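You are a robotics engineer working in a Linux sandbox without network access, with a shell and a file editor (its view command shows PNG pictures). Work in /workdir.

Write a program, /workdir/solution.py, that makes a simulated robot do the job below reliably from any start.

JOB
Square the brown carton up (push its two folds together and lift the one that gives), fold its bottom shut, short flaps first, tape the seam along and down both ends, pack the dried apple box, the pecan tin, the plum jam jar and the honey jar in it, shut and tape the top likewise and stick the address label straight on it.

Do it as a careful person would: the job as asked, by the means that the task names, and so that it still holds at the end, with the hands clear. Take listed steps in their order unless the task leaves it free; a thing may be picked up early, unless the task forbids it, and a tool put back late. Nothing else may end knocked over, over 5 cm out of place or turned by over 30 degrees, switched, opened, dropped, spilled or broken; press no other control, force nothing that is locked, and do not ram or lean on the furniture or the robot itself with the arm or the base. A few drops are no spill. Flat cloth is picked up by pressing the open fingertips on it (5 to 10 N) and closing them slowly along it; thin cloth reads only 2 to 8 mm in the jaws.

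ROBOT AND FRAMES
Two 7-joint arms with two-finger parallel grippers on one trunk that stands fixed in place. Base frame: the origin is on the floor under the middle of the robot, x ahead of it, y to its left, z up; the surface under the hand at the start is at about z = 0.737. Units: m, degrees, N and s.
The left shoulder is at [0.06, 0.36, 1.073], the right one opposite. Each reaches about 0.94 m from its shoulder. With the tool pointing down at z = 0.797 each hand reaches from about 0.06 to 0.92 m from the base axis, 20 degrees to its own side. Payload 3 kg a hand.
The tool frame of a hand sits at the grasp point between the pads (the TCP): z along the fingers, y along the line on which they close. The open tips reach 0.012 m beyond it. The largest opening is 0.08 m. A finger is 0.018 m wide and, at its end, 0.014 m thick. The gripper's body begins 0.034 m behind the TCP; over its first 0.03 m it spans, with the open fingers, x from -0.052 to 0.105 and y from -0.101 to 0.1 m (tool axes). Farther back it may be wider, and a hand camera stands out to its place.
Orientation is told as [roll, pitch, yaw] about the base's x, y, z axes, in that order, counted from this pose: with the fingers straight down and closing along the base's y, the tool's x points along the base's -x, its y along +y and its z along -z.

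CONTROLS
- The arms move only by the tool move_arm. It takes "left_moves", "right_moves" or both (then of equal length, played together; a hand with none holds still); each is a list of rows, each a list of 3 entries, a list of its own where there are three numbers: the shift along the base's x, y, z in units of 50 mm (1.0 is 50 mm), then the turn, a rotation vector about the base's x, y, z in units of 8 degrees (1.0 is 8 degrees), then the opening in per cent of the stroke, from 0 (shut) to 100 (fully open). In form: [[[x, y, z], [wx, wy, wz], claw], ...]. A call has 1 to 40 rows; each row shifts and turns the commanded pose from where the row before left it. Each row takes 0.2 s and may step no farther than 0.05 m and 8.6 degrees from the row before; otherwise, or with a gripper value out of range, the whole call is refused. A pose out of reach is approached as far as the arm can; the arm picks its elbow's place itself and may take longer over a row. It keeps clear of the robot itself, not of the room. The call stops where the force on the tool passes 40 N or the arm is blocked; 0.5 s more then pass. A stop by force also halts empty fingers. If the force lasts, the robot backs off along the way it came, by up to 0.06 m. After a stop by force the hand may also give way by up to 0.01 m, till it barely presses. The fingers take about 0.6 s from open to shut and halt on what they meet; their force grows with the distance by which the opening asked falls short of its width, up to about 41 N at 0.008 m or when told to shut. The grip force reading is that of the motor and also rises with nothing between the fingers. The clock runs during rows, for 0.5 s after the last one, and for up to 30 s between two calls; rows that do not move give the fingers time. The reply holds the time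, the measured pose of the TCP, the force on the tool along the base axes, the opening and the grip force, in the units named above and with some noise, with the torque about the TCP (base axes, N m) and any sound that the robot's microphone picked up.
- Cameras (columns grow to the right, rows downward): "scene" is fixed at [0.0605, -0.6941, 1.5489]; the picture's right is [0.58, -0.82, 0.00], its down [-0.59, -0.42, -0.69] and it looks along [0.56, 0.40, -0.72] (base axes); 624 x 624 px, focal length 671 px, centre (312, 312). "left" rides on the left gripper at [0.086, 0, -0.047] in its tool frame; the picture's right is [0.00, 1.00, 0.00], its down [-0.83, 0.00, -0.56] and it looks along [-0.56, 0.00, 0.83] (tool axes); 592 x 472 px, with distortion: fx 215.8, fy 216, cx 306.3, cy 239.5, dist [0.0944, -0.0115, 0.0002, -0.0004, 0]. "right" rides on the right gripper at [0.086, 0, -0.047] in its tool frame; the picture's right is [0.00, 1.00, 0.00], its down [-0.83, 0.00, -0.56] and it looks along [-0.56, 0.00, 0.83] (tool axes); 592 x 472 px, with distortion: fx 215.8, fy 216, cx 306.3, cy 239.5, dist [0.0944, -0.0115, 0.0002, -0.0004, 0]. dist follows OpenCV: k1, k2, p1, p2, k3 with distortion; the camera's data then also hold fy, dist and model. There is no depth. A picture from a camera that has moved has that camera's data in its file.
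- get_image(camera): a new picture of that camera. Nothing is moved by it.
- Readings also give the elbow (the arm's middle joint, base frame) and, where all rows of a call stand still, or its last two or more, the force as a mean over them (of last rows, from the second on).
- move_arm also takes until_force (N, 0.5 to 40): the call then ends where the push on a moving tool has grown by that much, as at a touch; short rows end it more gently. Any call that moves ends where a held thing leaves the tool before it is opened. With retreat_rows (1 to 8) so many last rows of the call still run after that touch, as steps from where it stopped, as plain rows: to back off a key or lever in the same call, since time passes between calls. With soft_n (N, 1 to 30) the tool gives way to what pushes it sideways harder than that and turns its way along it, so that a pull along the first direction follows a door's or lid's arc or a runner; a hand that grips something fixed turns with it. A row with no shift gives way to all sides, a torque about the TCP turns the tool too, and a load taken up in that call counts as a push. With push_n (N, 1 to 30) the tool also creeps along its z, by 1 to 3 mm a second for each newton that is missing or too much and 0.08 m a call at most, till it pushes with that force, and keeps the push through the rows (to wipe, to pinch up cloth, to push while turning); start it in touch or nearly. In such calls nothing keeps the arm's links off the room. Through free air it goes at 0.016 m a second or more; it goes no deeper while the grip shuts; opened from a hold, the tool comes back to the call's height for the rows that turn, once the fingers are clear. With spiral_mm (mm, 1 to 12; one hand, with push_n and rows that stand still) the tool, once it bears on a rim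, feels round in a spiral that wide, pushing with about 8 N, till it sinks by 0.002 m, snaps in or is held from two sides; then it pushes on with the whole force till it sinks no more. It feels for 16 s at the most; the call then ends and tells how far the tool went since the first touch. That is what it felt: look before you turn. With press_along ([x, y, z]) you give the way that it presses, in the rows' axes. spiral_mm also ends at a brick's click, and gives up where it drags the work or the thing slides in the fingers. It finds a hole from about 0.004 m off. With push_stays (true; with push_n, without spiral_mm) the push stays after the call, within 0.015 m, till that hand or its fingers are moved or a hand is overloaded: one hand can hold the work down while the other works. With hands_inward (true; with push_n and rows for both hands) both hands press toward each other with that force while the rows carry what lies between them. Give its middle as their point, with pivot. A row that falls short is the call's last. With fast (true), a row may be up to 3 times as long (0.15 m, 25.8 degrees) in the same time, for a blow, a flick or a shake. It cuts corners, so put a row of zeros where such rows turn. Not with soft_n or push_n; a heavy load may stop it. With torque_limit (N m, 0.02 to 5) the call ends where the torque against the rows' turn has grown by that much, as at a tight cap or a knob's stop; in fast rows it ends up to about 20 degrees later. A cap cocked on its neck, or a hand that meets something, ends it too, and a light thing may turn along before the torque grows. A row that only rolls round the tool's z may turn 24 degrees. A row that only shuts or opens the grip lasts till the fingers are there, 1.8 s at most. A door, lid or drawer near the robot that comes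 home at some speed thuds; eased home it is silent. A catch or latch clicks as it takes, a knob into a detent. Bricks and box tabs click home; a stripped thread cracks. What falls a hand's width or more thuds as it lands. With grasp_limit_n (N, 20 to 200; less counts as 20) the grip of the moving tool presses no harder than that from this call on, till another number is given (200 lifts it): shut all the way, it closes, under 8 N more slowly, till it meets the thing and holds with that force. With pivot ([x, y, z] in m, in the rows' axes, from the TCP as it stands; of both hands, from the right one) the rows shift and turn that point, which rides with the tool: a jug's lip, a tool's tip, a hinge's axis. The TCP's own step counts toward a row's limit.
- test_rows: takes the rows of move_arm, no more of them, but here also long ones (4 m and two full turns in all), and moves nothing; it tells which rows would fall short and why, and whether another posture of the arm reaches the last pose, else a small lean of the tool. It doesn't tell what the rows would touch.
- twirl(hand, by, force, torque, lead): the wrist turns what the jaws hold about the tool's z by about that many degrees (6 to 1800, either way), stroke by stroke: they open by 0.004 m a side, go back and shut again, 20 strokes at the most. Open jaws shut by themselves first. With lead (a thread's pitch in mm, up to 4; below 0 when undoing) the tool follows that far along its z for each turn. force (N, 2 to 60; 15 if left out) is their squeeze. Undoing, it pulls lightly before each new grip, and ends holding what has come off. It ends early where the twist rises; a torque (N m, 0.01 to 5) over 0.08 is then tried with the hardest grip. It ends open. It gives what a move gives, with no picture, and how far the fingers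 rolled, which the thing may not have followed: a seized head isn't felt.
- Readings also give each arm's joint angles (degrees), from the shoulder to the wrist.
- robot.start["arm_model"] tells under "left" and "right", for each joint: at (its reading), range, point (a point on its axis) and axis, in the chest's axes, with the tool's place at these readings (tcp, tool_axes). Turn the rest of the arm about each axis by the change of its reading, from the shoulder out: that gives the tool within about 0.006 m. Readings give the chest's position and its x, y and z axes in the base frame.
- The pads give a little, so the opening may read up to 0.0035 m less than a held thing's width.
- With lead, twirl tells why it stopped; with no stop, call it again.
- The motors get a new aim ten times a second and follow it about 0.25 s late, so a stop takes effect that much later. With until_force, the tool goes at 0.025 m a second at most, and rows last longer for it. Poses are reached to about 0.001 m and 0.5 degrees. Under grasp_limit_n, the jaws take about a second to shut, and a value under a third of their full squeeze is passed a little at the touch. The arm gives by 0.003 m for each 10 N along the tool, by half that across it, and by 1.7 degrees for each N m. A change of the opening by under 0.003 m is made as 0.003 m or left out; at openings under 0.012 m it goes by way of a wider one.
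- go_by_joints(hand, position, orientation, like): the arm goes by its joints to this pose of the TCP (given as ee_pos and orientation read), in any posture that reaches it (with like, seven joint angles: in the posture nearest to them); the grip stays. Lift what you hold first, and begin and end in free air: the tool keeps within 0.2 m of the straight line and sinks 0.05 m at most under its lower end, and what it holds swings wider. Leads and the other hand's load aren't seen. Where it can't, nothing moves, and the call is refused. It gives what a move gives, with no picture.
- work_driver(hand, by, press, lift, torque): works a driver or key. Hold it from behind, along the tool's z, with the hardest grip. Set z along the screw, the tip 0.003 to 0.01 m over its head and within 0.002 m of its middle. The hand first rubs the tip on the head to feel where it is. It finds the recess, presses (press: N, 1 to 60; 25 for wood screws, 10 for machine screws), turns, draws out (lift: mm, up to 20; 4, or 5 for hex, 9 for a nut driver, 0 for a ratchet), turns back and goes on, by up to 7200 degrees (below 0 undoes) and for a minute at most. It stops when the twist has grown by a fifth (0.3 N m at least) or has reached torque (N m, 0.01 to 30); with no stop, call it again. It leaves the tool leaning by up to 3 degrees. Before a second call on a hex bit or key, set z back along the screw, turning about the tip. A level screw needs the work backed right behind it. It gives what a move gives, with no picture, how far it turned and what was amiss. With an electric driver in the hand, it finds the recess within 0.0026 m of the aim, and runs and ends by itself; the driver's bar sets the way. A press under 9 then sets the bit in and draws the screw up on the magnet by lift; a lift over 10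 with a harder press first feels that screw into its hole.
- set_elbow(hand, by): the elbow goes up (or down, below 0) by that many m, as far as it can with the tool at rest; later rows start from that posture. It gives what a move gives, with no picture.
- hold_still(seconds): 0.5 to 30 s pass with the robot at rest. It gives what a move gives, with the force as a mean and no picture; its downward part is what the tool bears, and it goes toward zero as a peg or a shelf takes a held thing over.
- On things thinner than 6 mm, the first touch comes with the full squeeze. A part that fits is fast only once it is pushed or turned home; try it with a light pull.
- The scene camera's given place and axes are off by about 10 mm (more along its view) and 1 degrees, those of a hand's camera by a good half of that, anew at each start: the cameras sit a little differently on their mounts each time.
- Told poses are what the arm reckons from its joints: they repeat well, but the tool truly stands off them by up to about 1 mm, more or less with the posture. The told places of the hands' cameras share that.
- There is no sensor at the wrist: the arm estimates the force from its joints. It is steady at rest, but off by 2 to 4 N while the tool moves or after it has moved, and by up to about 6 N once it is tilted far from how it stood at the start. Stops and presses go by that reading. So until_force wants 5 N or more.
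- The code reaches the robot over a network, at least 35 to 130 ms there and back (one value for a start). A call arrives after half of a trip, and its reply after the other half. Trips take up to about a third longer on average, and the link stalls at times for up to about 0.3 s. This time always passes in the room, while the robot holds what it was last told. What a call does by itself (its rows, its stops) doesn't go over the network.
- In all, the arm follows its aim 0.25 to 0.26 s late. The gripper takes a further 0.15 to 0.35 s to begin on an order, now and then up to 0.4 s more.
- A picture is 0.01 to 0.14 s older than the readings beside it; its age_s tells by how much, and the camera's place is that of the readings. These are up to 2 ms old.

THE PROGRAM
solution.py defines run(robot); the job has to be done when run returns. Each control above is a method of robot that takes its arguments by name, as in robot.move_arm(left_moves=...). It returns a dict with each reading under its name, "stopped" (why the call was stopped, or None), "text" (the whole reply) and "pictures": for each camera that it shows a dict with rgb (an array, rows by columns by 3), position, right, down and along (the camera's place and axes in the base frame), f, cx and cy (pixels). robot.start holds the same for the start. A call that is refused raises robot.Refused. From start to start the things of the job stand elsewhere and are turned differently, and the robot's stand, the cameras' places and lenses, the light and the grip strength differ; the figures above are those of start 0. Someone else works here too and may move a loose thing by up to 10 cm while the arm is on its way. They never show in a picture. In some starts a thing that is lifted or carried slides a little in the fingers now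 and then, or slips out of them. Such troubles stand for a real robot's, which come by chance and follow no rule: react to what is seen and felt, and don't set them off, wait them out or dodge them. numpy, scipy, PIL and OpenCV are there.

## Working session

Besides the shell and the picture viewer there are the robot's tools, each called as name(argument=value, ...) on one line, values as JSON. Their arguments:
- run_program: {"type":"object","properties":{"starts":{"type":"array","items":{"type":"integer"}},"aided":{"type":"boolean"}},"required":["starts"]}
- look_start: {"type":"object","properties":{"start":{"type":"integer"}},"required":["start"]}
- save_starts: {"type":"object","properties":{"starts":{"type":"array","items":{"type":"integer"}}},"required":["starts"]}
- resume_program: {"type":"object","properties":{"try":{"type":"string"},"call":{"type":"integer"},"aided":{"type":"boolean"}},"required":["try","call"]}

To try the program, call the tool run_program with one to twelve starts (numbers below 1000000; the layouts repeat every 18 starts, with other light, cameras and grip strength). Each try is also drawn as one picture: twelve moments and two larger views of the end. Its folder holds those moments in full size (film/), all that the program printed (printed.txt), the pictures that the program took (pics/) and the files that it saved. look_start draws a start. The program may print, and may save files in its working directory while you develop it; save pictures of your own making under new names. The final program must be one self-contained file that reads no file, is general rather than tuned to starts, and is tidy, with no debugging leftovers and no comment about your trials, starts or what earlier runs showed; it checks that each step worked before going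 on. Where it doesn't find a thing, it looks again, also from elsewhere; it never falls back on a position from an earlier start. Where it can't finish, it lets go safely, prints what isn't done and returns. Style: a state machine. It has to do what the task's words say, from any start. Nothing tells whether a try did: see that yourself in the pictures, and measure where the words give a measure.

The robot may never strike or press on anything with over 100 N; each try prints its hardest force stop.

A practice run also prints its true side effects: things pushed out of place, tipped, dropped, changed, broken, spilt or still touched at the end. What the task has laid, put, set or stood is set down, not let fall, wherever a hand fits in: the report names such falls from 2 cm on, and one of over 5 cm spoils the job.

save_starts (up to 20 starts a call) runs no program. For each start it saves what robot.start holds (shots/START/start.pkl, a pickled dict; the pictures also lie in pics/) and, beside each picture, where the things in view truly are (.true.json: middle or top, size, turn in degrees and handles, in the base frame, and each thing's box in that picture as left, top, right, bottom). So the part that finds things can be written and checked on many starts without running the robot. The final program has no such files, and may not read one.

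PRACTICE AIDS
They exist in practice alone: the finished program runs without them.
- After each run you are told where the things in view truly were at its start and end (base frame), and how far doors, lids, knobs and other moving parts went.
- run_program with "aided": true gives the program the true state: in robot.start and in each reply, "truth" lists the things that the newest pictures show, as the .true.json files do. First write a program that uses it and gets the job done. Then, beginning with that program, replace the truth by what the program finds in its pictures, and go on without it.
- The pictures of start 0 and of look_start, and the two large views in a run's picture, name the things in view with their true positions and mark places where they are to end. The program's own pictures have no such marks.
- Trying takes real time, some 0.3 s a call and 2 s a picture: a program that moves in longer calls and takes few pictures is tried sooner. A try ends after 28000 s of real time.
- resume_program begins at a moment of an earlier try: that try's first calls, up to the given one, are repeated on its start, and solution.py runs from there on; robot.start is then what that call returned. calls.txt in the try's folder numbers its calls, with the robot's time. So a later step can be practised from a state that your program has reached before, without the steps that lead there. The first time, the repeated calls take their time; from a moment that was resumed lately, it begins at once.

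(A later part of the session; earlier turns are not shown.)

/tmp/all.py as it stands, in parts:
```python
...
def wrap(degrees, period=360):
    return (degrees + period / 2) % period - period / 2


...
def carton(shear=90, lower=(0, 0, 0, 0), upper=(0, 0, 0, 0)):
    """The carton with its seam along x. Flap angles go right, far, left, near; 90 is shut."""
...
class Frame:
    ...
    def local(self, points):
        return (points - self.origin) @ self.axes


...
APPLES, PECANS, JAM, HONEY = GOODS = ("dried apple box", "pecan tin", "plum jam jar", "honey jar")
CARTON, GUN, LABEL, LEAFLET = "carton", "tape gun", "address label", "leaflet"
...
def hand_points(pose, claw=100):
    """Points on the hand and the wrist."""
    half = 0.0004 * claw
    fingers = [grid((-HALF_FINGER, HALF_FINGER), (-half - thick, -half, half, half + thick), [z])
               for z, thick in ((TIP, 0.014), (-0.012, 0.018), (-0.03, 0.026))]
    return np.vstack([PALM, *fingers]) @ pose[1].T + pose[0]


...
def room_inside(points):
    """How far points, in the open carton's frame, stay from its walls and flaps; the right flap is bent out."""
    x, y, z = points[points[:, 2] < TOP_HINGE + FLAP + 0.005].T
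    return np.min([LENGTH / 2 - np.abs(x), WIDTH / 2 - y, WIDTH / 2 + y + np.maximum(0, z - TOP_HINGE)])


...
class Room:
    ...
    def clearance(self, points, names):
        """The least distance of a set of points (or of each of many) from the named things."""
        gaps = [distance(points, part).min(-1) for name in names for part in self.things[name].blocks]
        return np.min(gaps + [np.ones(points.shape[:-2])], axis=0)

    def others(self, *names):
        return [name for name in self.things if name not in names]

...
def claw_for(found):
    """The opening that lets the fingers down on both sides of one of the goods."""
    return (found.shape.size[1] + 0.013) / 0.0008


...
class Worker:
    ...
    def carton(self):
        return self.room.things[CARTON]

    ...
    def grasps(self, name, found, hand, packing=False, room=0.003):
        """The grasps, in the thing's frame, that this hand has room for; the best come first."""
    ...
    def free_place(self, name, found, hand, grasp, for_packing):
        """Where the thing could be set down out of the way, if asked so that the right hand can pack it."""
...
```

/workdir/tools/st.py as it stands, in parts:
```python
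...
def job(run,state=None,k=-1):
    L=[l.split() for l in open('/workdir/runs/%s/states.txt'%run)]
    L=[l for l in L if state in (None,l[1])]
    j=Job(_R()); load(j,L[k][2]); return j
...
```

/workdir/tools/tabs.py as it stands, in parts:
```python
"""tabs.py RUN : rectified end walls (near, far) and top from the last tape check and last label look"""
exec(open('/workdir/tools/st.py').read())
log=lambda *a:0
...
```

run_program(starts=[1081,1082,1085,1086,1090,1092,1094,1096], aided=true)

```text
start 1081: the program ran to its end; ended at 957 s after 453 calls; force stops 0; side effects: pp honey was dropped, not set down; honey jar was let fall 20 cm into its place; picture: runs/079_start1081/film.png
truly, at the start (base frame, m): brown carton middle [0.588, -0.268, 0.741], turned -81.0 degrees; dried apple box middle [0.553, 0.027, 0.756], turned -87.0 degrees; brown carton inside top [0.544, -0.275, 0.828], turned -81.0 degrees; pecan tin middle [0.668, 0.029, 0.754], turned -162.0 degrees; plum jam jar middle [0.579, -0.08, 0.768], turned 87.0 degrees; honey jar middle [0.465, -0.135, 0.768], turned -51.0 degrees; address label middle [0.849, -0.068, 0.814], turned -77.0 degrees; brown carton back bottom flap middle [0.521, -0.45, 0.751], turned to 0.0 degrees (shut 90.0, open 0.0); brown carton right bottom flap middle [0.53, -0.484, 0.744], turned to -0.0 degrees (shut 90.0, open 0.0); brown carton back wall middle [0.614, -0.436, 0.751], turned to 178.0 degrees (shut 90.0, open 0.0); brown carton right wall middle [0.619, -0.471, 0.744], turned to 2.0 degrees (shut 90.0, open 0.0); brown carton front bottom flap middle [0.495, -0.282, 0.741], turned to 0.0 degrees (shut 90.0, open 0.0); brown carton left bottom flap middle [0.493, -0.247, 0.748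], turned to 0.0 degrees (shut 90.0, open 0.0); brown carton left wall middle [0.582, -0.233, 0.748], turned to 2.0 degrees (shut 90.0, open 0.0); brown carton back top flap middle [0.706, -0.422, 0.751], turned to 0.0 degrees (shut 90.0, open 0.0); brown carton front top flap middle [0.68, -0.254, 0.741], turned to 0.0 degrees (shut 90.0, open 0.0)
truly, at the end (base frame, m): brown carton middle [0.59, -0.351, 0.792], turned 177.0 degrees; brown carton inside top [0.595, -0.264, 0.747], turned 177.0 degrees; pecan tin middle [0.684, -0.291, 0.761], turned 89.0 degrees; plum jam jar middle [0.595, -0.224, 0.771], turned 132.0 degrees; honey jar middle [0.588, -0.303, 0.771], turned 168.0 degrees; address label middle [0.849, -0.068, 0.814], turned -77.0 degrees; brown carton front top flap middle [0.592, -0.316, 0.868], turned to 53.1 degrees (shut 90.0, open 0.0); brown carton back top flap middle [0.591, -0.212, 0.868], turned to 53.4 degrees (shut 90.0, open 0.0); brown carton back wall middle [0.592, -0.177, 0.792], turned to 92.3 degrees (shut 90.0, open 0.0); brown carton left top flap middle [0.67, -0.27, 0.839], turned to 88.9 degrees (shut 90.0, open 0.0); brown carton right top flap middle [0.513, -0.259, 0.839], turned to 88.9 degrees (shut 90.0, open 0.0); brown carton front bottom flap middle [0.593, -0.308, 0.741], turned to 90.0 degrees (shut 90.0, open 0.0); brown carton right wall middle [0.47, -0.258, 0.792], turned to 87.7 degrees (shut 90.0, open 0.0); brown carton left wall middle [0.713, -0.27, 0.792], turned to 87.7 degrees (shut 90.0, open 0.0); brown carton left bottom flap middle [0.67, -0.27, 0.745], turned to 89.7 degrees (shut 90.0, open 0.0); label feeder middle [0.874, -0.062, 0.777], turned -77.0 degrees
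truly, parts that move: brown carton back bottom flap turns from 90 (shut) to 0 (open) degrees: 0 at the start, 0 to 90.3 on the way, 90 at the end; brown carton right bottom flap turns from 90 (shut) to 0 (open) degrees: -0 at the start, -0 to 144.6 on the way, 89.8 at the end; brown carton back wall turns from 90 (shut) to 0 (open) degrees: 178 at the start, 45 to 178 on the way, 92.3 at the end; brown carton right wall turns from 90 (shut) to 0 (open) degrees: 2 at the start, 2 to 135 on the way, 87.7 at the end; brown carton front bottom flap turns from 90 (shut) to 0 (open) degrees: 0 at the start, -0.2 to 90.3 on the way, 90 at the end; brown carton left bottom flap turns from 90 (shut) to 0 (open) degrees: 0 at the start, 0 to 146.9 on the way, 89.7 at the end; brown carton left wall turns from 90 (shut) to 0 (open) degrees: 2 at the start, 2 to 135 on the way, 87.7 at the end; brown carton back top flap turns from 90 (shut) to 0 (open) degrees: 0 at the start, -5.6 to 90.3 on the way, 53.4 at the end
Trying to make room for the carton: the held thing left the tool
Trying to pack the goods: the held thing left the tool

start 1082: the program ran to its end; ended at 998 s after 484 calls; force stops 0; side effects: none; picture: runs/079_start1082/film.png
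truly, at the start (base frame, m): brown carton middle [0.654, -0.03, 0.739], turned -98.0 degrees; dried apple box middle [0.476, 0.25, 0.754], turned -70.0 degrees; brown carton inside top [0.61, -0.024, 0.826], turned -98.0 degrees; pecan tin middle [0.639, 0.345, 0.752], turned -26.0 degrees; plum jam jar middle [0.6, 0.172, 0.766], turned 115.0 degrees; honey jar middle [0.462, 0.143, 0.766], turned -80.0 degrees; address label middle [0.701, 0.204, 0.812], turned -95.0 degrees; brown carton front bottom flap middle [0.561, -0.017, 0.739], turned to 0.0 degrees (shut 90.0, open 0.0); brown carton left bottom flap middle [0.57, 0.017, 0.746], turned to 0.0 degrees (shut 90.0, open 0.0); brown carton back bottom flap middle [0.538, -0.186, 0.749], turned to 0.0 degrees (shut 90.0, open 0.0); brown carton right bottom flap middle [0.537, -0.221, 0.742], turned to -0.0 degrees (shut 90.0, open 0.0); brown carton left wall middle [0.659, 0.005, 0.746], turned to 2.0 degrees (shut 90.0, open 0.0); brown carton back wall middle [0.631, -0.198, 0.749], turned to 178.0 degrees (shut 90.0, open 0.0); brown carton right wall middle [0.626, -0.233, 0.742], turned to 2.0 degrees (shut 90.0, open 0.0); label feeder middle [0.727, 0.201, 0.775], turned -95.0 degrees; brown carton front top flap middle [0.747, -0.043, 0.739], turned to 0.0 degrees (shut 90.0, open 0.0)
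truly, at the end (base frame, m): brown carton middle [0.568, -0.244, 0.79], turned -170.0 degrees; pecan tin middle [0.645, -0.167, 0.759], turned 101.0 degrees; plum jam jar middle [0.54, -0.119, 0.769], turned 179.0 degrees; honey jar middle [0.554, -0.195, 0.766], turned -169.0 degrees; address label middle [0.701, 0.204, 0.812], turned -95.0 degrees; brown carton front top flap middle [0.562, -0.21, 0.866], turned to 53.1 degrees (shut 90.0, open 0.0); brown carton back top flap middle [0.537, -0.108, 0.866], turned to 53.3 degrees (shut 90.0, open 0.0); brown carton back wall middle [0.531, -0.074, 0.79], turned to 92.1 degrees (shut 90.0, open 0.0); brown carton right top flap middle [0.471, -0.171, 0.837], turned to 88.9 degrees (shut 90.0, open 0.0); brown carton left top flap middle [0.627, -0.146, 0.837], turned to 88.9 degrees (shut 90.0, open 0.0); brown carton front bottom flap middle [0.56, -0.201, 0.739], turned to 90.0 degrees (shut 90.0, open 0.0); brown carton right wall middle [0.429, -0.18, 0.79], turned to 87.9 degrees (shut 90.0, open 0.0); brown carton left wall middle [0.669, -0.137, 0.79], turned to 87.9 degrees (shut 90.0, open 0.0); brown carton left bottom flap middle [0.627, -0.146, 0.743], turned to 89.7 degrees (shut 90.0, open 0.0); red tape gun middle [0.707, -0.466, 0.766], turned 1.0 degrees; label feeder middle [0.727, 0.201, 0.775], turned -95.0 degrees
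truly, parts that move: brown carton front bottom flap turns from 90 (shut) to 0 (open) degrees: 0 at the start, 0 to 90.3 on the way, 90 at the end; brown carton left bottom flap turns from 90 (shut) to 0 (open) degrees: 0 at the start, 0 to 146.2 on the way, 89.7 at the end; brown carton back bottom flap turns from 90 (shut) to 0 (open) degrees: 0 at the start, 0 to 90.3 on the way, 90 at the end; brown carton right bottom flap turns from 90 (shut) to 0 (open) degrees: -0 at the start, -0 to 146.1 on the way, 89.7 at the end; brown carton left wall turns from 90 (shut) to 0 (open) degrees: 2 at the start, 2 to 135 on the way, 87.9 at the end; brown carton back wall turns from 90 (shut) to 0 (open) degrees: 178 at the start, 45 to 178 on the way, 92.1 at the end; brown carton right wall turns from 90 (shut) to 0 (open) degrees: 2 at the start, 2 to 135 on the way, 87.9 at the end; brown carton front top flap turns from 90 (shut) to 0 (open) degrees: 0 at the start, -86.6 to 90.3 on the way, 53.1 at the end
Trying to make room for the carton: the held thing left the tool
Trying to pack the goods: the held thing left the tool
Trying to pack the goods: the held thing left the tool
Trying to pack the goods: the right hand cannot take the plum jam jar where it is

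start 1085: the program ran to its end; ended at 984 s after 493 calls; force stops 0; side effects: none; picture: runs/079_start1085/film.png
truly, at the start (base frame, m): brown carton middle [0.622, -0.127, 0.736], turned -90.0 degrees; dried apple box middle [0.473, 0.182, 0.751], turned -56.0 degrees; brown carton inside top [0.577, -0.127, 0.823], turned -90.0 degrees; pecan tin middle [0.586, 0.219, 0.749], turned -176.0 degrees; plum jam jar middle [0.573, 0.138, 0.763], turned -98.0 degrees; honey jar middle [0.476, 0.031, 0.763], turned -84.0 degrees; address label middle [0.714, 0.138, 0.809], turned -90.0 degrees; label feeder middle [0.74, 0.138, 0.772], turned -90.0 degrees; brown carton back bottom flap middle [0.527, -0.296, 0.746], turned to 0.0 degrees (shut 90.0, open 0.0); brown carton back wall middle [0.621, -0.297, 0.746], turned to 178.0 degrees (shut 90.0, open 0.0); brown carton right bottom flap middle [0.531, -0.331, 0.739], turned to -0.0 degrees (shut 90.0, open 0.0); brown carton front bottom flap middle [0.528, -0.126, 0.736], turned to 0.0 degrees (shut 90.0, open 0.0); brown carton right wall middle [0.621, -0.332, 0.739], turned to 2.0 degrees (shut 90.0, open 0.0); brown carton left bottom flap middle [0.532, -0.091, 0.743], turned to 0.0 degrees (shut 90.0, open 0.0); brown carton left wall middle [0.622, -0.092, 0.743], turned to 2.0 degrees (shut 90.0, open 0.0); brown carton back top flap middle [0.715, -0.297, 0.746], turned to 0.0 degrees (shut 90.0, open 0.0)
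truly, at the end (base frame, m): brown carton middle [0.57, -0.204, 0.786], turned -167.0 degrees; pecan tin middle [0.643, -0.12, 0.756], turned 104.0 degrees; plum jam jar middle [0.536, -0.082, 0.766], turned -14.0 degrees; honey jar middle [0.554, -0.153, 0.766], turned 168.0 degrees; address label middle [0.714, 0.138, 0.809], turned -90.0 degrees; brown carton front top flap middle [0.562, -0.171, 0.863], turned to 53.1 degrees (shut 90.0, open 0.0); brown carton back top flap middle [0.533, -0.07, 0.863], turned to 53.4 degrees (shut 90.0, open 0.0); brown carton back wall middle [0.525, -0.037, 0.786], turned to 92.3 degrees (shut 90.0, open 0.0); brown carton left top flap middle [0.625, -0.105, 0.834], turned to 88.9 degrees (shut 90.0, open 0.0); brown carton right top flap middle [0.47, -0.136, 0.834], turned to 88.9 degrees (shut 90.0, open 0.0); brown carton front bottom flap middle [0.56, -0.162, 0.736], turned to 90.0 degrees (shut 90.0, open 0.0); brown carton right wall middle [0.429, -0.147, 0.786], turned to 87.7 degrees (shut 90.0, open 0.0); brown carton left wall middle [0.666, -0.093, 0.786], turned to 87.7 degrees (shut 90.0, open 0.0); brown carton left bottom flap middle [0.625, -0.105, 0.74], turned to 89.7 degrees (shut 90.0, open 0.0); label feeder middle [0.74, 0.138, 0.772], turned -90.0 degrees; red tape gun middle [0.629, -0.545, 0.763], turned 10.0 degrees
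truly, parts that move: brown carton back bottom flap turns from 90 (shut) to 0 (open) degrees: 0 at the start, 0 to 90.3 on the way, 90 at the end; brown carton back wall turns from 90 (shut) to 0 (open) degrees: 178 at the start, 45 to 178 on the way, 92.3 at the end; brown carton right bottom flap turns from 90 (shut) to 0 (open) degrees: -0 at the start, -0 to 145.2 on the way, 89.7 at the end; brown carton front bottom flap turns from 90 (shut) to 0 (open) degrees: 0 at the start, -0.1 to 90.3 on the way, 90 at the end; brown carton right wall turns from 90 (shut) to 0 (open) degrees: 2 at the start, 2 to 135 on the way, 87.7 at the end; brown carton left bottom flap turns from 90 (shut) to 0 (open) degrees: 0 at the start, -0.1 to 145.9 on the way, 89.7 at the end; brown carton left wall turns from 90 (shut) to 0 (open) degrees: 2 at the start, 2 to 135 on the way, 87.7 at the end; brown carton back top flap turns from 90 (shut) to 0 (open) degrees: 0 at the start, -5.2 to 90.3 on the way, 53.4 at the end
Trying to make room for the carton: the held thing left the tool
Trying to make room for the carton: the held thing left the tool
Trying to make room for the carton: the held thing left the tool

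start 1086: the program ran to its end; ended at 1252 s after 579 calls; force stops 0; side effects: pp pecans is still touched; pp apples was dropped, not set down; dried apple box was let fall 14 cm into its place; picture: runs/079_start1086/film.png
truly, at the start (base frame, m): brown carton middle [0.454, -0.181, 0.739], turned -70.0 degrees; dried apple box middle [0.344, 0.191, 0.754], turned -89.0 degrees; brown carton inside top [0.412, -0.197, 0.826], turned -70.0 degrees; pecan tin middle [0.448, 0.237, 0.752], turned -69.0 degrees; plum jam jar middle [0.493, 0.058, 0.766], turned -89.0 degrees; honey jar middle [0.394, 0.026, 0.766], turned -93.0 degrees; address label middle [0.597, 0.122, 0.813], turned -79.0 degrees; brown carton left wall middle [0.442, -0.148, 0.746], turned to 2.0 degrees (shut 90.0, open 0.0); brown carton left top flap middle [0.526, -0.117, 0.746], turned to 0.0 degrees (shut 90.0, open 0.0); brown carton front top flap middle [0.542, -0.149, 0.739], turned to 0.0 degrees (shut 90.0, open 0.0); brown carton left bottom flap middle [0.357, -0.179, 0.746], turned to 0.0 degrees (shut 90.0, open 0.0); brown carton front bottom flap middle [0.366, -0.214, 0.739], turned to 0.0 degrees (shut 90.0, open 0.0); brown carton back wall middle [0.513, -0.341, 0.749], turned to 178.0 degrees (shut 90.0, open 0.0); brown carton back top flap middle [0.601, -0.308, 0.749], turned to 0.0 degrees (shut 90.0, open 0.0); label feeder middle [0.623, 0.127, 0.775], turned -79.0 degrees; brown carton back bottom flap middle [0.425, -0.373, 0.749], turned to 0.0 degrees (shut 90.0, open 0.0)
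truly, at the end (base frame, m): brown carton middle [0.549, -0.298, 0.79], turned -173.0 degrees; dried apple box middle [0.498, -0.24, 0.762], turned 98.0 degrees; brown carton inside top [0.537, -0.212, 0.745], turned -173.0 degrees; pecan tin middle [0.539, -0.235, 0.977], turned 98.0 degrees; plum jam jar middle [0.647, 0.269, 0.766], turned -131.0 degrees; honey jar middle [0.561, 0.259, 0.766], turned -89.0 degrees; address label middle [0.597, 0.122, 0.813], turned -79.0 degrees; brown carton front top flap middle [0.553, -0.33, 0.869], turned to -49.2 degrees (shut 90.0, open 0.0); brown carton back top flap middle [0.52, -0.126, 0.884], turned to -1.3 degrees (shut 90.0, open 0.0); brown carton left top flap middle [0.655, -0.196, 0.88], turned to 0.0 degrees (shut 90.0, open 0.0); brown carton right top flap middle [0.412, -0.228, 0.88], turned to -1.4 degrees (shut 90.0, open 0.0); brown carton back wall middle [0.52, -0.127, 0.79], turned to 92.3 degrees (shut 90.0, open 0.0); brown carton left wall middle [0.655, -0.196, 0.79], turned to 87.7 degrees (shut 90.0, open 0.0); brown carton right wall middle [0.413, -0.228, 0.79], turned to 87.7 degrees (shut 90.0, open 0.0); brown carton front bottom flap middle [0.543, -0.255, 0.739], turned to 90.1 degrees (shut 90.0, open 0.0); brown carton left bottom flap middle [0.612, -0.204, 0.743], turned to 89.8 degrees (shut 90.0, open 0.0)
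truly, parts that move: brown carton left wall turns from 90 (shut) to 0 (open) degrees: 2 at the start, 2 to 135 on the way, 87.7 at the end; brown carton left top flap turns from 90 (shut) to 0 (open) degrees: 0 at the start, 0 to 0 on the way, 0 at the end; brown carton front top flap turns from 90 (shut) to 0 (open) degrees: 0 at the start, -85.8 to 1.2 on the way, -49.2 at the end; brown carton left bottom flap turns from 90 (shut) to 0 (open) degrees: 0 at the start, 0 to 146.3 on the way, 89.8 at the end; brown carton front bottom flap turns from 90 (shut) to 0 (open) degrees: 0 at the start, -0.1 to 90.3 on the way, 90.1 at the end; brown carton back wall turns from 90 (shut) to 0 (open) degrees: 178 at the start, 45 to 178 on the way, 92.3 at the end; brown carton back top flap turns from 90 (shut) to 0 (open) degrees: 0 at the start, -5.6 to 1.1 on the way, -1.3 at the end; brown carton back bottom flap turns from 90 (shut) to 0 (open) degrees: 0 at the start, 0 to 90.3 on the way, 90.1 at the end
Trying to make room for the carton: the held thing left the tool
Trying to pack the goods: the held thing left the tool
Trying to pack the goods: the fingers do not get round the dried apple box
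Trying to pack the goods: the held thing left the tool
Trying to pack the goods: stopped in row 23 (right hand): the held thing left the tool; the commanded pose is now the measured one
Trying to pack the goods: something lies in the way in the carton
Trying to pack the goods: something lies in the way in the carton
Trying to pack the goods: something lies in the way in the carton
Trying to pack the goods: something lies in the way in the carton

start 1090: the program ran to its end; ended at 1190 s after 526 calls; force stops 0; side effects: pp pecans is still touched; pp apples was dropped, not set down; dried apple box was let fall 20 cm into its place; picture: runs/079_start1090/film.png
truly, at the start (base frame, m): brown carton middle [0.584, -0.123, 0.737], turned -82.0 degrees; dried apple box middle [0.407, 0.28, 0.752], turned 69.0 degrees; brown carton inside top [0.54, -0.13, 0.823], turned -82.0 degrees; pecan tin middle [0.498, 0.174, 0.75], turned 19.0 degrees; plum jam jar middle [0.558, 0.079, 0.763], turned -99.0 degrees; honey jar middle [0.379, 0.094, 0.763], turned -7.0 degrees; address label middle [0.611, 0.208, 0.81], turned -98.0 degrees; label feeder middle [0.637, 0.205, 0.772], turned -98.0 degrees; brown carton back wall middle [0.609, -0.291, 0.746], turned to 178.0 degrees (shut 90.0, open 0.0); brown carton back top flap middle [0.702, -0.278, 0.746], turned to 0.0 degrees (shut 90.0, open 0.0); brown carton right wall middle [0.614, -0.326, 0.74], turned to 2.0 degrees (shut 90.0, open 0.0); brown carton back bottom flap middle [0.516, -0.305, 0.746], turned to 0.0 degrees (shut 90.0, open 0.0); brown carton right bottom flap middle [0.525, -0.339, 0.74], turned to -0.0 degrees (shut 90.0, open 0.0); brown carton left wall middle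 [0.579, -0.088, 0.743], turned to 2.0 degrees (shut 90.0, open 0.0); brown carton front top flap middle [0.677, -0.109, 0.737], turned to 0.0 degrees (shut 90.0, open 0.0); brown carton left top flap middle [0.668, -0.075, 0.743], turned to 0.0 degrees (shut 90.0, open 0.0)
truly, at the end (base frame, m): brown carton middle [0.566, -0.277, 0.787], turned -170.0 degrees; dried apple box middle [0.525, -0.217, 0.758], turned -79.0 degrees; brown carton inside top [0.55, -0.192, 0.743], turned -170.0 degrees; pecan tin middle [0.552, -0.214, 0.976], turned -79.0 degrees; plum jam jar middle [0.7, 0.04, 0.763], turned -145.0 degrees; honey jar middle [0.378, 0.094, 0.763], turned -6.0 degrees; address label middle [0.611, 0.208, 0.81], turned -98.0 degrees; brown carton front top flap middle [0.572, -0.309, 0.866], turned to -49.3 degrees (shut 90.0, open 0.0); brown carton back top flap middle [0.528, -0.107, 0.881], turned to 0.0 degrees (shut 90.0, open 0.0); brown carton left top flap middle [0.667, -0.17, 0.877], turned to -0.0 degrees (shut 90.0, open 0.0); brown carton right top flap middle [0.427, -0.214, 0.877], turned to 0.0 degrees (shut 90.0, open 0.0); brown carton back wall middle [0.528, -0.107, 0.787], turned to 92.3 degrees (shut 90.0, open 0.0); brown carton left wall middle [0.667, -0.17, 0.787], turned to 87.7 degrees (shut 90.0, open 0.0); brown carton right wall middle [0.427, -0.214, 0.787], turned to 87.7 degrees (shut 90.0, open 0.0); brown carton front bottom flap middle [0.558, -0.234, 0.737], turned to 90.1 degrees (shut 90.0, open 0.0); brown carton left bottom flap middle [0.625, -0.179, 0.74], turned to 89.9 degrees (shut 90.0, open 0.0)
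truly, parts that move: brown carton back wall turns from 90 (shut) to 0 (open) degrees: 178 at the start, 45 to 178 on the way, 92.3 at the end; brown carton back top flap turns from 90 (shut) to 0 (open) degrees: 0 at the start, -5.6 to 1.5 on the way, 0 at the end; brown carton right wall turns from 90 (shut) to 0 (open) degrees: 2 at the start, 2 to 135 on the way, 87.7 at the end; brown carton back bottom flap turns from 90 (shut) to 0 (open) degrees: 0 at the start, 0 to 90.3 on the way, 90.1 at the end; brown carton right bottom flap turns from 90 (shut) to 0 (open) degrees: -0 at the start, -0 to 144.8 on the way, 89.9 at the end; brown carton left wall turns from 90 (shut) to 0 (open) degrees: 2 at the start, 2 to 135 on the way, 87.7 at the end; brown carton front top flap turns from 90 (shut) to 0 (open) degrees: 0 at the start, -85.6 to 1.3 on the way, -49.3 at the end; brown carton left top flap turns from 90 (shut) to 0 (open) degrees: 0 at the start, 0 to 0 on the way, -0 at the end
Trying to pack the goods: the held thing left the tool
Trying to pack the goods: something lies in the way in the carton
Trying to pack the goods: the held thing left the tool
Trying to pack the goods: something lies in the way in the carton
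Backing off: the held thing left the tool
Trying to pack the goods: a hand is not free
Trying to pack the goods: something lies in the way in the carton
Trying to pack the goods: something lies in the way in the carton
Trying to pack the goods: something lies in the way in the carton
Trying to pack the goods: something lies in the way in the carton
Trying to pack the goods: something lies in the way in the carton

start 1092: the program ran to its end; ended at 1013 s after 495 calls; force stops 0; side effects: none; picture: runs/079_start1092/film.png
truly, at the start (base frame, m): brown carton middle [0.66, -0.108, 0.732], turned -106.0 degrees; dried apple box middle [0.57, 0.244, 0.747], turned -69.0 degrees; brown carton inside top [0.617, -0.095, 0.819], turned -106.0 degrees; pecan tin middle [0.696, 0.29, 0.745], turned 52.0 degrees; plum jam jar middle [0.684, 0.108, 0.759], turned -157.0 degrees; honey jar middle [0.526, 0.099, 0.759], turned -76.0 degrees; address label middle [0.852, 0.122, 0.805], turned -62.0 degrees; brown carton back bottom flap middle [0.523, -0.245, 0.742], turned to 0.0 degrees (shut 90.0, open 0.0); brown carton back wall middle [0.613, -0.271, 0.742], turned to 178.0 degrees (shut 90.0, open 0.0); brown carton right bottom flap middle [0.517, -0.28, 0.735], turned to -0.0 degrees (shut 90.0, open 0.0); brown carton right wall middle [0.603, -0.305, 0.735], turned to 2.0 degrees (shut 90.0, open 0.0); brown carton front bottom flap middle [0.569, -0.082, 0.732], turned to 0.0 degrees (shut 90.0, open 0.0); brown carton back top flap middle [0.703, -0.297, 0.742], turned to 0.0 degrees (shut 90.0, open 0.0); brown carton left bottom flap middle [0.583, -0.049, 0.739], turned to 0.0 degrees (shut 90.0, open 0.0); brown carton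 left wall middle [0.669, -0.074, 0.739], turned to 2.0 degrees (shut 90.0, open 0.0); brown carton right top flap middle [0.69, -0.329, 0.735], turned to -0.0 degrees (shut 90.0, open 0.0)
truly, at the end (base frame, m): brown carton middle [0.602, -0.292, 0.782], turned 176.0 degrees; brown carton inside top [0.608, -0.205, 0.738], turned 176.0 degrees; pecan tin middle [0.696, -0.236, 0.752], turned 88.0 degrees; plum jam jar middle [0.61, -0.165, 0.762], turned -152.0 degrees; honey jar middle [0.605, -0.238, 0.762], turned 150.0 degrees; address label middle [0.852, 0.122, 0.805], turned -62.0 degrees; brown carton front top flap middle [0.605, -0.257, 0.859], turned to 53.1 degrees (shut 90.0, open 0.0); brown carton back top flap middle [0.605, -0.153, 0.859], turned to 53.3 degrees (shut 90.0, open 0.0); brown carton back wall middle [0.608, -0.118, 0.782], turned to 92.3 degrees (shut 90.0, open 0.0); brown carton left top flap middle [0.683, -0.212, 0.83], turned to 88.9 degrees (shut 90.0, open 0.0); brown carton right top flap middle [0.527, -0.198, 0.83], turned to 88.9 degrees (shut 90.0, open 0.0); brown carton front bottom flap middle [0.605, -0.249, 0.732], turned to 90.0 degrees (shut 90.0, open 0.0); brown carton right wall middle [0.483, -0.196, 0.782], turned to 87.7 degrees (shut 90.0, open 0.0); brown carton left wall middle [0.727, -0.213, 0.782], turned to 87.7 degrees (shut 90.0, open 0.0); brown carton left bottom flap middle [0.683, -0.212, 0.736], turned to 89.7 degrees (shut 90.0, open 0.0); red tape gun middle [0.726, -0.504, 0.759], turned 0.0 degrees
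truly, parts that move: brown carton back bottom flap turns from 90 (shut) to 0 (open) degrees: 0 at the start, 0 to 90.3 on the way, 90 at the end; brown carton back wall turns from 90 (shut) to 0 (open) degrees: 178 at the start, 45 to 178 on the way, 92.3 at the end; brown carton right bottom flap turns from 90 (shut) to 0 (open) degrees: -0 at the start, -0 to 145.3 on the way, 89.7 at the end; brown carton right wall turns from 90 (shut) to 0 (open) degrees: 2 at the start, 2 to 135 on the way, 87.7 at the end; brown carton front bottom flap turns from 90 (shut) to 0 (open) degrees: 0 at the start, -0.1 to 90.3 on the way, 90 at the end; brown carton back top flap turns from 90 (shut) to 0 (open) degrees: 0 at the start, -5.3 to 90.3 on the way, 53.3 at the end; brown carton left bottom flap turns from 90 (shut) to 0 (open) degrees: 0 at the start, 0 to 147.1 on the way, 89.7 at the end; brown carton left wall turns from 90 (shut) to 0 (open) degrees: 2 at the start, 2 to 135 on the way, 87.7 at the end
Trying to pack the goods: the held thing left the tool
Trying to pack the goods: the held thing left the tool
Trying to pack the goods: the held thing left the tool

start 1094: the program ran to its end; ended at 1120 s after 537 calls; force stops 0; side effects: none; picture: runs/079_start1094/film.png
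truly, at the start (base frame, m): brown carton middle [0.48, -0.347, 0.752], turned -83.0 degrees; dried apple box middle [0.462, 0.089, 0.767], turned -113.0 degrees; brown carton inside top [0.436, -0.353, 0.838], turned -83.0 degrees; pecan tin middle [0.577, -0.002, 0.765], turned 118.0 degrees; plum jam jar middle [0.489, -0.14, 0.778], turned -73.0 degrees; honey jar middle [0.435, -0.057, 0.778], turned -179.0 degrees; address label middle [0.701, -0.041, 0.825], turned -99.0 degrees; brown carton front bottom flap middle [0.387, -0.358, 0.752], turned to 0.0 degrees (shut 90.0, open 0.0); brown carton back bottom flap middle [0.407, -0.527, 0.762], turned to 0.0 degrees (shut 90.0, open 0.0); brown carton left bottom flap middle [0.386, -0.323, 0.759], turned to 0.0 degrees (shut 90.0, open 0.0); brown carton right bottom flap middle [0.415, -0.562, 0.755], turned to -0.0 degrees (shut 90.0, open 0.0); brown carton back wall middle [0.5, -0.516, 0.762], turned to 178.0 degrees (shut 90.0, open 0.0); brown carton left wall middle [0.476, -0.312, 0.759], turned to 2.0 degrees (shut 90.0, open 0.0); brown carton left top flap middle [0.565, -0.301, 0.759], turned to 0.0 degrees (shut 90.0, open 0.0); brown carton front top flap middle [0.573, -0.336, 0.752], turned to 0.0 degrees (shut 90.0, open 0.0); brown carton back top flap middle [0.594, -0.504, 0.762], turned to 0.0 degrees (shut 90.0, open 0.0)
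truly, at the end (base frame, m): brown carton middle [0.491, -0.409, 0.802], turned 172.0 degrees; brown carton inside top [0.503, -0.323, 0.758], turned 172.0 degrees; pecan tin middle [0.589, -0.362, 0.772], turned -97.0 degrees; plum jam jar middle [0.509, -0.283, 0.782], turned 41.0 degrees; honey jar middle [0.498, -0.357, 0.782], turned 43.0 degrees; address label middle [0.701, -0.041, 0.825], turned -99.0 degrees; brown carton back top flap middle [0.505, -0.27, 0.879], turned to 53.3 degrees (shut 90.0, open 0.0); brown carton front top flap middle [0.496, -0.374, 0.879], turned to 53.1 degrees (shut 90.0, open 0.0); brown carton back wall middle [0.51, -0.236, 0.802], turned to 92.0 degrees (shut 90.0, open 0.0); brown carton right top flap middle [0.423, -0.31, 0.85], turned to 88.9 degrees (shut 90.0, open 0.0); brown carton left top flap middle [0.578, -0.335, 0.85], turned to 88.9 degrees (shut 90.0, open 0.0); brown carton front bottom flap middle [0.497, -0.366, 0.752], turned to 90.0 degrees (shut 90.0, open 0.0); brown carton right wall middle [0.38, -0.305, 0.802], turned to 88.0 degrees (shut 90.0, open 0.0); brown carton left wall middle [0.621, -0.339, 0.802], turned to 88.0 degrees (shut 90.0, open 0.0); brown carton left bottom flap middle [0.578, -0.335, 0.755], turned to 89.7 degrees (shut 90.0, open 0.0); label feeder middle [0.727, -0.045, 0.787], turned -99.0 degrees
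truly, parts that move: brown carton front bottom flap turns from 90 (shut) to 0 (open) degrees: 0 at the start, -0.2 to 90.3 on the way, 90 at the end; brown carton back bottom flap turns from 90 (shut) to 0 (open) degrees: 0 at the start, 0 to 90.3 on the way, 90 at the end; brown carton left bottom flap turns from 90 (shut) to 0 (open) degrees: 0 at the start, 0 to 147.1 on the way, 89.7 at the end; brown carton right bottom flap turns from 90 (shut) to 0 (open) degrees: -0 at the start, -0 to 144.8 on the way, 89.8 at the end; brown carton back wall turns from 90 (shut) to 0 (open) degrees: 178 at the start, 45 to 178 on the way, 92 at the end; brown carton left wall turns from 90 (shut) to 0 (open) degrees: 2 at the start, 2 to 135 on the way, 88 at the end; brown carton left top flap turns from 90 (shut) to 0 (open) degrees: 0 at the start, -1.4 to 133.5 on the way, 88.9 at the end; brown carton front top flap turns from 90 (shut) to 0 (open) degrees: 0 at the start, -85.5 to 90.3 on the way, 53.1 at the end
Trying to tape the bottom: stopped in row 32 (right hand): the held thing left the tool; the commanded pose is now the measured one
Trying to turn it upright: the held thing left the tool
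Trying to turn it upright: the held thing left the tool
Trying to pack the goods: the held thing left the tool

start 1096: the program ran to its end; ended at 1184 s after 543 calls; force stops 0; side effects: pp honey is still touched; pp pecans was dropped, not set down; pecan tin was let fall 21 cm into its place; picture: runs/079_start1096/film.png
truly, at the start (base frame, m): brown carton middle [0.607, -0.217, 0.742], turned -70.0 degrees; dried apple box middle [0.575, 0.148, 0.757], turned 30.0 degrees; brown carton inside top [0.565, -0.233, 0.829], turned -70.0 degrees; pecan tin middle [0.703, 0.102, 0.755], turned 88.0 degrees; plum jam jar middle [0.614, 0.01, 0.769], turned -107.0 degrees; honey jar middle [0.524, 0.019, 0.769], turned 70.0 degrees; address label middle [0.843, 0.006, 0.815], turned -93.0 degrees; brown carton left bottom flap middle [0.51, -0.215, 0.749], turned to 0.0 degrees (shut 90.0, open 0.0); brown carton front bottom flap middle [0.518, -0.25, 0.742], turned to 0.0 degrees (shut 90.0, open 0.0); brown carton left wall middle [0.594, -0.184, 0.749], turned to 2.0 degrees (shut 90.0, open 0.0); label feeder middle [0.869, 0.005, 0.778], turned -93.0 degrees; brown carton back bottom flap middle [0.577, -0.409, 0.752], turned to 0.0 degrees (shut 90.0, open 0.0); brown carton left top flap middle [0.679, -0.153, 0.749], turned to 0.0 degrees (shut 90.0, open 0.0); brown carton right bottom flap middle [0.593, -0.441, 0.745], turned to -0.0 degrees (shut 90.0, open 0.0); brown carton back wall middle [0.665, -0.377, 0.752], turned to 178.0 degrees (shut 90.0, open 0.0); brown carton front top flap middle [0.695, -0.185, 0.742], turned to 0.0 degrees (shut 90.0, open 0.0)
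truly, at the end (base frame, m): brown carton middle [0.602, -0.254, 0.793], turned 178.0 degrees; dried apple box middle [0.51, -0.188, 0.765], turned -91.0 degrees; brown carton inside top [0.605, -0.167, 0.748], turned 178.0 degrees; pecan tin middle [0.605, -0.155, 0.762], turned -71.0 degrees; plum jam jar middle [0.69, -0.125, 0.773], turned -79.0 degrees; honey jar middle [0.602, -0.202, 0.984], turned -59.0 degrees; address label middle [0.843, 0.006, 0.815], turned -93.0 degrees; brown carton front top flap middle [0.601, -0.286, 0.872], turned to -48.6 degrees (shut 90.0, open 0.0); brown carton back top flap middle [0.603, -0.08, 0.887], turned to -0.2 degrees (shut 90.0, open 0.0); brown carton left top flap middle [0.725, -0.171, 0.883], turned to -0.8 degrees (shut 90.0, open 0.0); brown carton right top flap middle [0.481, -0.163, 0.883], turned to 0.0 degrees (shut 90.0, open 0.0); brown carton back wall middle [0.603, -0.08, 0.793], turned to 91.8 degrees (shut 90.0, open 0.0); brown carton left wall middle [0.724, -0.171, 0.793], turned to 88.2 degrees (shut 90.0, open 0.0); brown carton right wall middle [0.481, -0.163, 0.793], turned to 88.2 degrees (shut 90.0, open 0.0); brown carton front bottom flap middle [0.604, -0.211, 0.742], turned to 90.0 degrees (shut 90.0, open 0.0); brown carton left bottom flap middle [0.681, -0.171, 0.746], turned to 89.7 degrees (shut 90.0, open 0.0)
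truly, parts that move: brown carton left bottom flap turns from 90 (shut) to 0 (open) degrees: 0 at the start, 0 to 148.3 on the way, 89.7 at the end; brown carton front bottom flap turns from 90 (shut) to 0 (open) degrees: 0 at the start, 0 to 90.3 on the way, 90 at the end; brown carton left wall turns from 90 (shut) to 0 (open) degrees: 2 at the start, 2 to 135 on the way, 88.2 at the end; brown carton back bottom flap turns from 90 (shut) to 0 (open) degrees: 0 at the start, 0 to 90.3 on the way, 90 at the end; brown carton left top flap turns from 90 (shut) to 0 (open) degrees: 0 at the start, -0.8 to 0 on the way, -0.8 at the end; brown carton right bottom flap turns from 90 (shut) to 0 (open) degrees: -0 at the start, -0 to 144.4 on the way, 89.7 at the end; brown carton back wall turns from 90 (shut) to 0 (open) degrees: 178 at the start, 45 to 178 on the way, 91.8 at the end; brown carton front top flap turns from 90 (shut) to 0 (open) degrees: 0 at the start, -85.5 to 1.3 on the way, -48.6 at the end
Trying to pack the goods: the held thing left the tool
Trying to pack the goods: the held thing left the tool
Trying to pack the goods: the held thing left the tool
Trying to pack the goods: something lies in the way in the carton
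Trying to pack the goods: something lies in the way in the carton
Trying to pack the goods: something lies in the way in the carton
Trying to pack the goods: something lies in the way in the carton
Trying to pack the goods: something lies in the way in the carton
Trying to pack the goods: something lies in the way in the carton
```

```bash
cd /workdir && for s in 1081 1086 1090 1096; do echo "## $s"; awk '/== splay/{p=1} p' runs/079_start$s/log.txt | grep -E "SLIP|see (dried|pecan|plum|honey)|TROUBLE|^== " | sed -E 's/   see //; s/ t[0-9]+ real.*//; s/trust //; s/shape/s/; s/(dried|tin|jar|box|plum) //g; s/TROUBLE pack//; s/(\.[0-9][0-9])[0-9]/\1/g' | awk '/SLIP.*over/{p=1} p' | head -16 | cut -c1-60 | tr '\n' '|'; echo; done; grep -h "SLIP" runs/079_*/log.txt | grep -c over;  grep -h "SLIP" runs/079_*/log.txt | wc -l; grep -B3 -A8 "^#.*left the tool" runs/079_start1094/log.txt | cut -c1-100 | head -30
```

```text
## 1081
SLIP honey 596,-289,990 over| the held thing left the tool|== pack @391|honey 0.59,-0.29,-0.18 0.69 s0 err 0,1 0.0 |== fold_top_short @393|== fold_top_long @425|== tape_top @453|
## 1086
SLIP apple 524,-244,782 over| the held thing left the tool|== pack @423|apple 0.52,-0.23,98.79 0.76 s0 err 5,-0 0.8 tilt6| the fingers do not get round the apple box|== pack @432|apple 0.53,-0.23,98.39 0.79 s0 err 6,0 -0.6 tilt6|SLIP apple 528,-238,951 over| the held thing left the tool|== pack @449|apple 0.50,-0.24,99.15 0.84 s0 err 1,-1 0.2 |== pack @451|pecan 0.44,0.23,111.06 0.92 s0 err -0,1 0.1 |pecan 0.44,0.23,110.81 0.87 s0 err 1,-3 -0.2 | stopped in row 23 (right hand): the held thing left the too|== pack @471|
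## 1090
SLIP apple 543,-221,980 over| the held thing left the tool|== pack @289|apple 0.50,0.17,19.65 0.38 s0 err -20,393 -82.3 tilt6|apple 0.52,-0.21,101.21 0.84 s0 err 0,-3 -0.8 tilt6|== pack @294|pecan 0.49,0.17,19.65 0.96 s0 err -1,-0 0.7 |pecan 0.49,0.17,19.24 0.95 s0 err 1,0 0.2 |== pack @308|pecan 0.43,0.22,19.16 0.98 s0 err -1,0 0.2 |pecan 0.43,0.22,18.90 0.98 s0 err -2,1 -0.1 | something lies in the way in the carton|== pack @332|pecan 0.43,0.22,19.36 0.95 s0 err -1,1 0.4 |pecan 0.43,0.22,18.71 0.99 s0 err -2,1 -0.3 |SLIP pecan 443,225,787 |
## 1096
SLIP pecan 613,-160,985 over| the held thing left the tool|== pack @341|pecan 0.60,-0.15,111.07 0.82 s0 err 1,2 1.1 |== pack @343|jam 0.80,0.20,0.58 0.94 s0 err -1,0 0.0 |jam 0.80,0.20,0.64 0.89 s0 err -2,-0 0.0 |== pack @357|jam 0.66,0.10,0.07 0.89 s0 err -1,1 0.0 |jam 0.65,0.09,6.07 0.90 s0 err -3,-4 0.0 |SLIP jam 604,-129,898 over| the held thing left the tool|== pack @375|jam 0.63,-0.12,-0.08 0.64 s0 err 17,-11 0.0 |== pack @377|honey 0.68,0.21,0.04 1.00 s0 err -1,0 0.0 |
6
23
#200 >park L 371,500,1101 F1,0,-0 w80 lw88 c524,-467,886 y3 t90  
#201 >park L 371,500,1101 F0,0,0 w80 lw88 c524,-467,886 y3 t90  SET_ELBOW
    joints -8,-40,-14,150,-10,70,-15
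#202 >put R 534,-720,836 F1,-2,2 w0 e24 lw88 c524,-467,886 y3 t90 !! stopped in row 32 (right hand):
TROUBLE tape_bottom stopped in row 32 (right hand): the held thing left the tool; the commanded pose
#203 back_off R 534,-720,876 F-0,-1,2 w0 lw88 c524,-467,886 y3 t90  
#204 clear_away R 534,-720,876 F-0,-0,2 w0 lw88 c524,-467,886 y3 t90  
#205 release R 534,-720,876 F-0,-0,1 w70 lw88 c524,-467,886 y3 t90  
#206 >park R 390,-639,1100 F1,1,2 w70 lw88 c524,-467,886 y3 t90  
== tape_bottom @206 t411 real573
#207 >look L 429,-242,1163 F0,1,-0 w80 | R 441,-497,1175 F3,-1,2 w80 lw88 c524,-467,886 y3 t90  
#208 pic left
```

```bash
cd /workdir && cat > /tmp/t.py <<'EOF'
exec(open('/workdir/tools/st.py').read())
np.set_printoptions(precision=3)
for run,call,name in (('079_start1081',393,HONEY),('079_start1086',451,APPLES),('079_start1090',294,APPLES),('079_start1096',343,PECANS),('079_start1096',377,JAM)):
    L=[l.split() for l in open('/workdir/runs/%s/states.txt'%run)]; k=[int(l[0]) for l in L].index(call)
    j=job(run,None,k); j.packing=True; j.packed.remove(name); f=j.room.things[name]
    print(run,name,j.carton.local(f.origin),wrap(f.yaw-j.carton.yaw-90,180),[len(j.grasps(name,f,'right',room=r)) for r in (-.002,-.005,-.01)],{n[:5]:j.carton.local(j.room.things[n].origin)[:2] for n in j.packed})
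    for g in j.grasps(name,f,'right',room=-.01)[:2]:
        p=f(g)[0]; pts=hand_points(p,claw_for(f)); print('   ',[room_inside(j.carton.local(pts-w*p[1][:,2])) for w in (0,.08)],j.room.clearance(pts,j.room.others(name,CARTON)), j.free_place(name,f,'right',g,True))
EOF
python3 /tmp/t.py; awk '/== pack @423/{p=1} /== pack @449/{exit} p' runs/079_start1086/log.txt | sed -E 's/ [a-z]{2,3}-?[0-9]+\b//g; s/ c[-0-9,]+ y-?[0-9]+ t[0-9]+//' | cut -c1-110 | head -20
```

```text
079_start1081 honey jar [-0.002 -0.04   0.   ] -88.45726892658948 [0, 1, 5] {'dried': array([-0.095, -0.017]), 'pecan': array([ 0.097, -0.023]), 'plum ': array([0.002, 0.042])}
    [np.float64(-0.002822577971717047), np.float64(0.001747143065336354)] 0.010942834249906441 [  0.6    -0.06  -45.189]
    [np.float64(-0.005208463536145222), np.float64(0.00015121989796421098)] 0.010942834249906441 [  0.6    -0.06  -45.189]
079_start1086 dried apple box [-0.048 -0.019  0.   ] 0.4059674339003152 [0, 0, 0] {}
079_start1090 dried apple box [-0.028 -0.021  0.   ] -0.04977598519167259 [0, 0, 10] {}
    [np.float64(-0.007607352750845897), np.float64(-0.007607352750845897)] 0.1563725456060363 [  0.52    0.    146.216]
    [np.float64(-0.007607352750845897), np.float64(-0.007607352750845897)] 0.1563725456060363 [  0.52    0.    146.216]
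079_start1096 pecan tin [0.003 0.014 0.   ] 22.480645471464484 [0, 0, 2] {'dried': array([-0.099, -0.024])}
    [np.float64(-0.009472120370421819), np.float64(-0.008460923794657932)] 0.01697596290188408 [  0.6     0.04  111.076]
    [np.float64(-0.009472120370421819), np.float64(-0.004460923794657928)] 0.01780861845758152 [  0.6     0.04  111.076]
079_start1096 plum jam jar [0.028 0.049 0.   ] -88.65996810993234 [0, 0, 0] {'dried': array([-0.099, -0.024]), 'pecan': array([0.003, 0.014])}
== pack @423 t886 real1150
#424 >look R 524,-244,1034 F1,-0,0 w80  
#425 pic right
   see dried apple box 0.529,-0.238,98.798 trust 0.76 shape0 err 5,-0 0.8 tilt6
#426 >take R 529,-238,845 F2,-1,-0 w80  
#427 >take R 530,-238,824 F-0,1,-1 w65  
#428 take R 530,-238,790 F1,1,-0 w65 e26 !! stopped in row 6 (right hand): the force on the tool changed by as
#429 take R 529,-238,844 F-1,2,-1 w65  
TROUBLE pack the fingers do not get round the dried apple box
#430 back_off R 529,-238,884 F-0,-1,-3 w65  
#431 >park R 390,-640,1100 F1,1,0 w65  
#432 park R 390,-640,1100 F0,-0,-1 w65  GO_BY_JOINTS
    joints -4,-26,-33,136,-15,66,-28
== pack @432 t910 real1175
#433 >look R 523,-240,1034 F0,1,0 w80  
#434 pic right
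   see dried apple box 0.530,-0.238,98.391 trust 0.79 shape0 err 6,0 -0.6 tilt6
#435 >take R 531,-237,842 F-1,1,0 w80  
#436 >take R 530,-238,825 F-1,-0,1 w65  
#437 take R 531,-238,766 F0,-2,-1 w65 !! the right forearm leant on something, up to 20 N 
```

```bash
cd /workdir && ls && wc -l src/*.py && cat tools/build.sh && ls runs 2>/dev/null | tail -5
```

```text
data
exp
pics
runs
shots
solution.py
src
start0
tools
view
    87 src/a_base.py
    59 src/b_shapes.py
   271 src/c_vision.py
   165 src/d_things.py
   161 src/e_poses.py
   220 src/f_plan.py
   108 src/g_arms.py
   361 src/h_worker.py
   741 src/i_job.py
   109 src/z_dev.py
  2282 total
#!/bin/bash
# build.sh final | build.sh dev [STOP=state] [MAXT=n] [from=rundir:state[:k]]
cd /workdir; cat src/[a-y]_*.py | grep -v '#DEV' > solution.py
[ "$1" = final ] && exit
cat src/[a-y]_*.py > solution.py
cat src/z_dev.py >> solution.py; shift
for a in "$@"; do case $a in
 STOP=*) echo "STOP='${a#STOP=}'" >> solution.py;;
 MAXT=*) echo $a >> solution.py;;
 +*) cat ${a#+} >> solution.py;;
 from=*) IFS=: read d s k <<< "${a#from=}"; l=$(grep " $s " runs/$d/states.txt | sed -n "${k:-1}p"); set -- $l; echo "RESUME=($1,'$2','$3')" >> solution.py; echo resume $d call $1;;
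esac; done
python3 -c "import ast;ast.parse(open('solution.py').read())"
079_start1086
079_start1090
079_start1092
079_start1094
079_start1096
```

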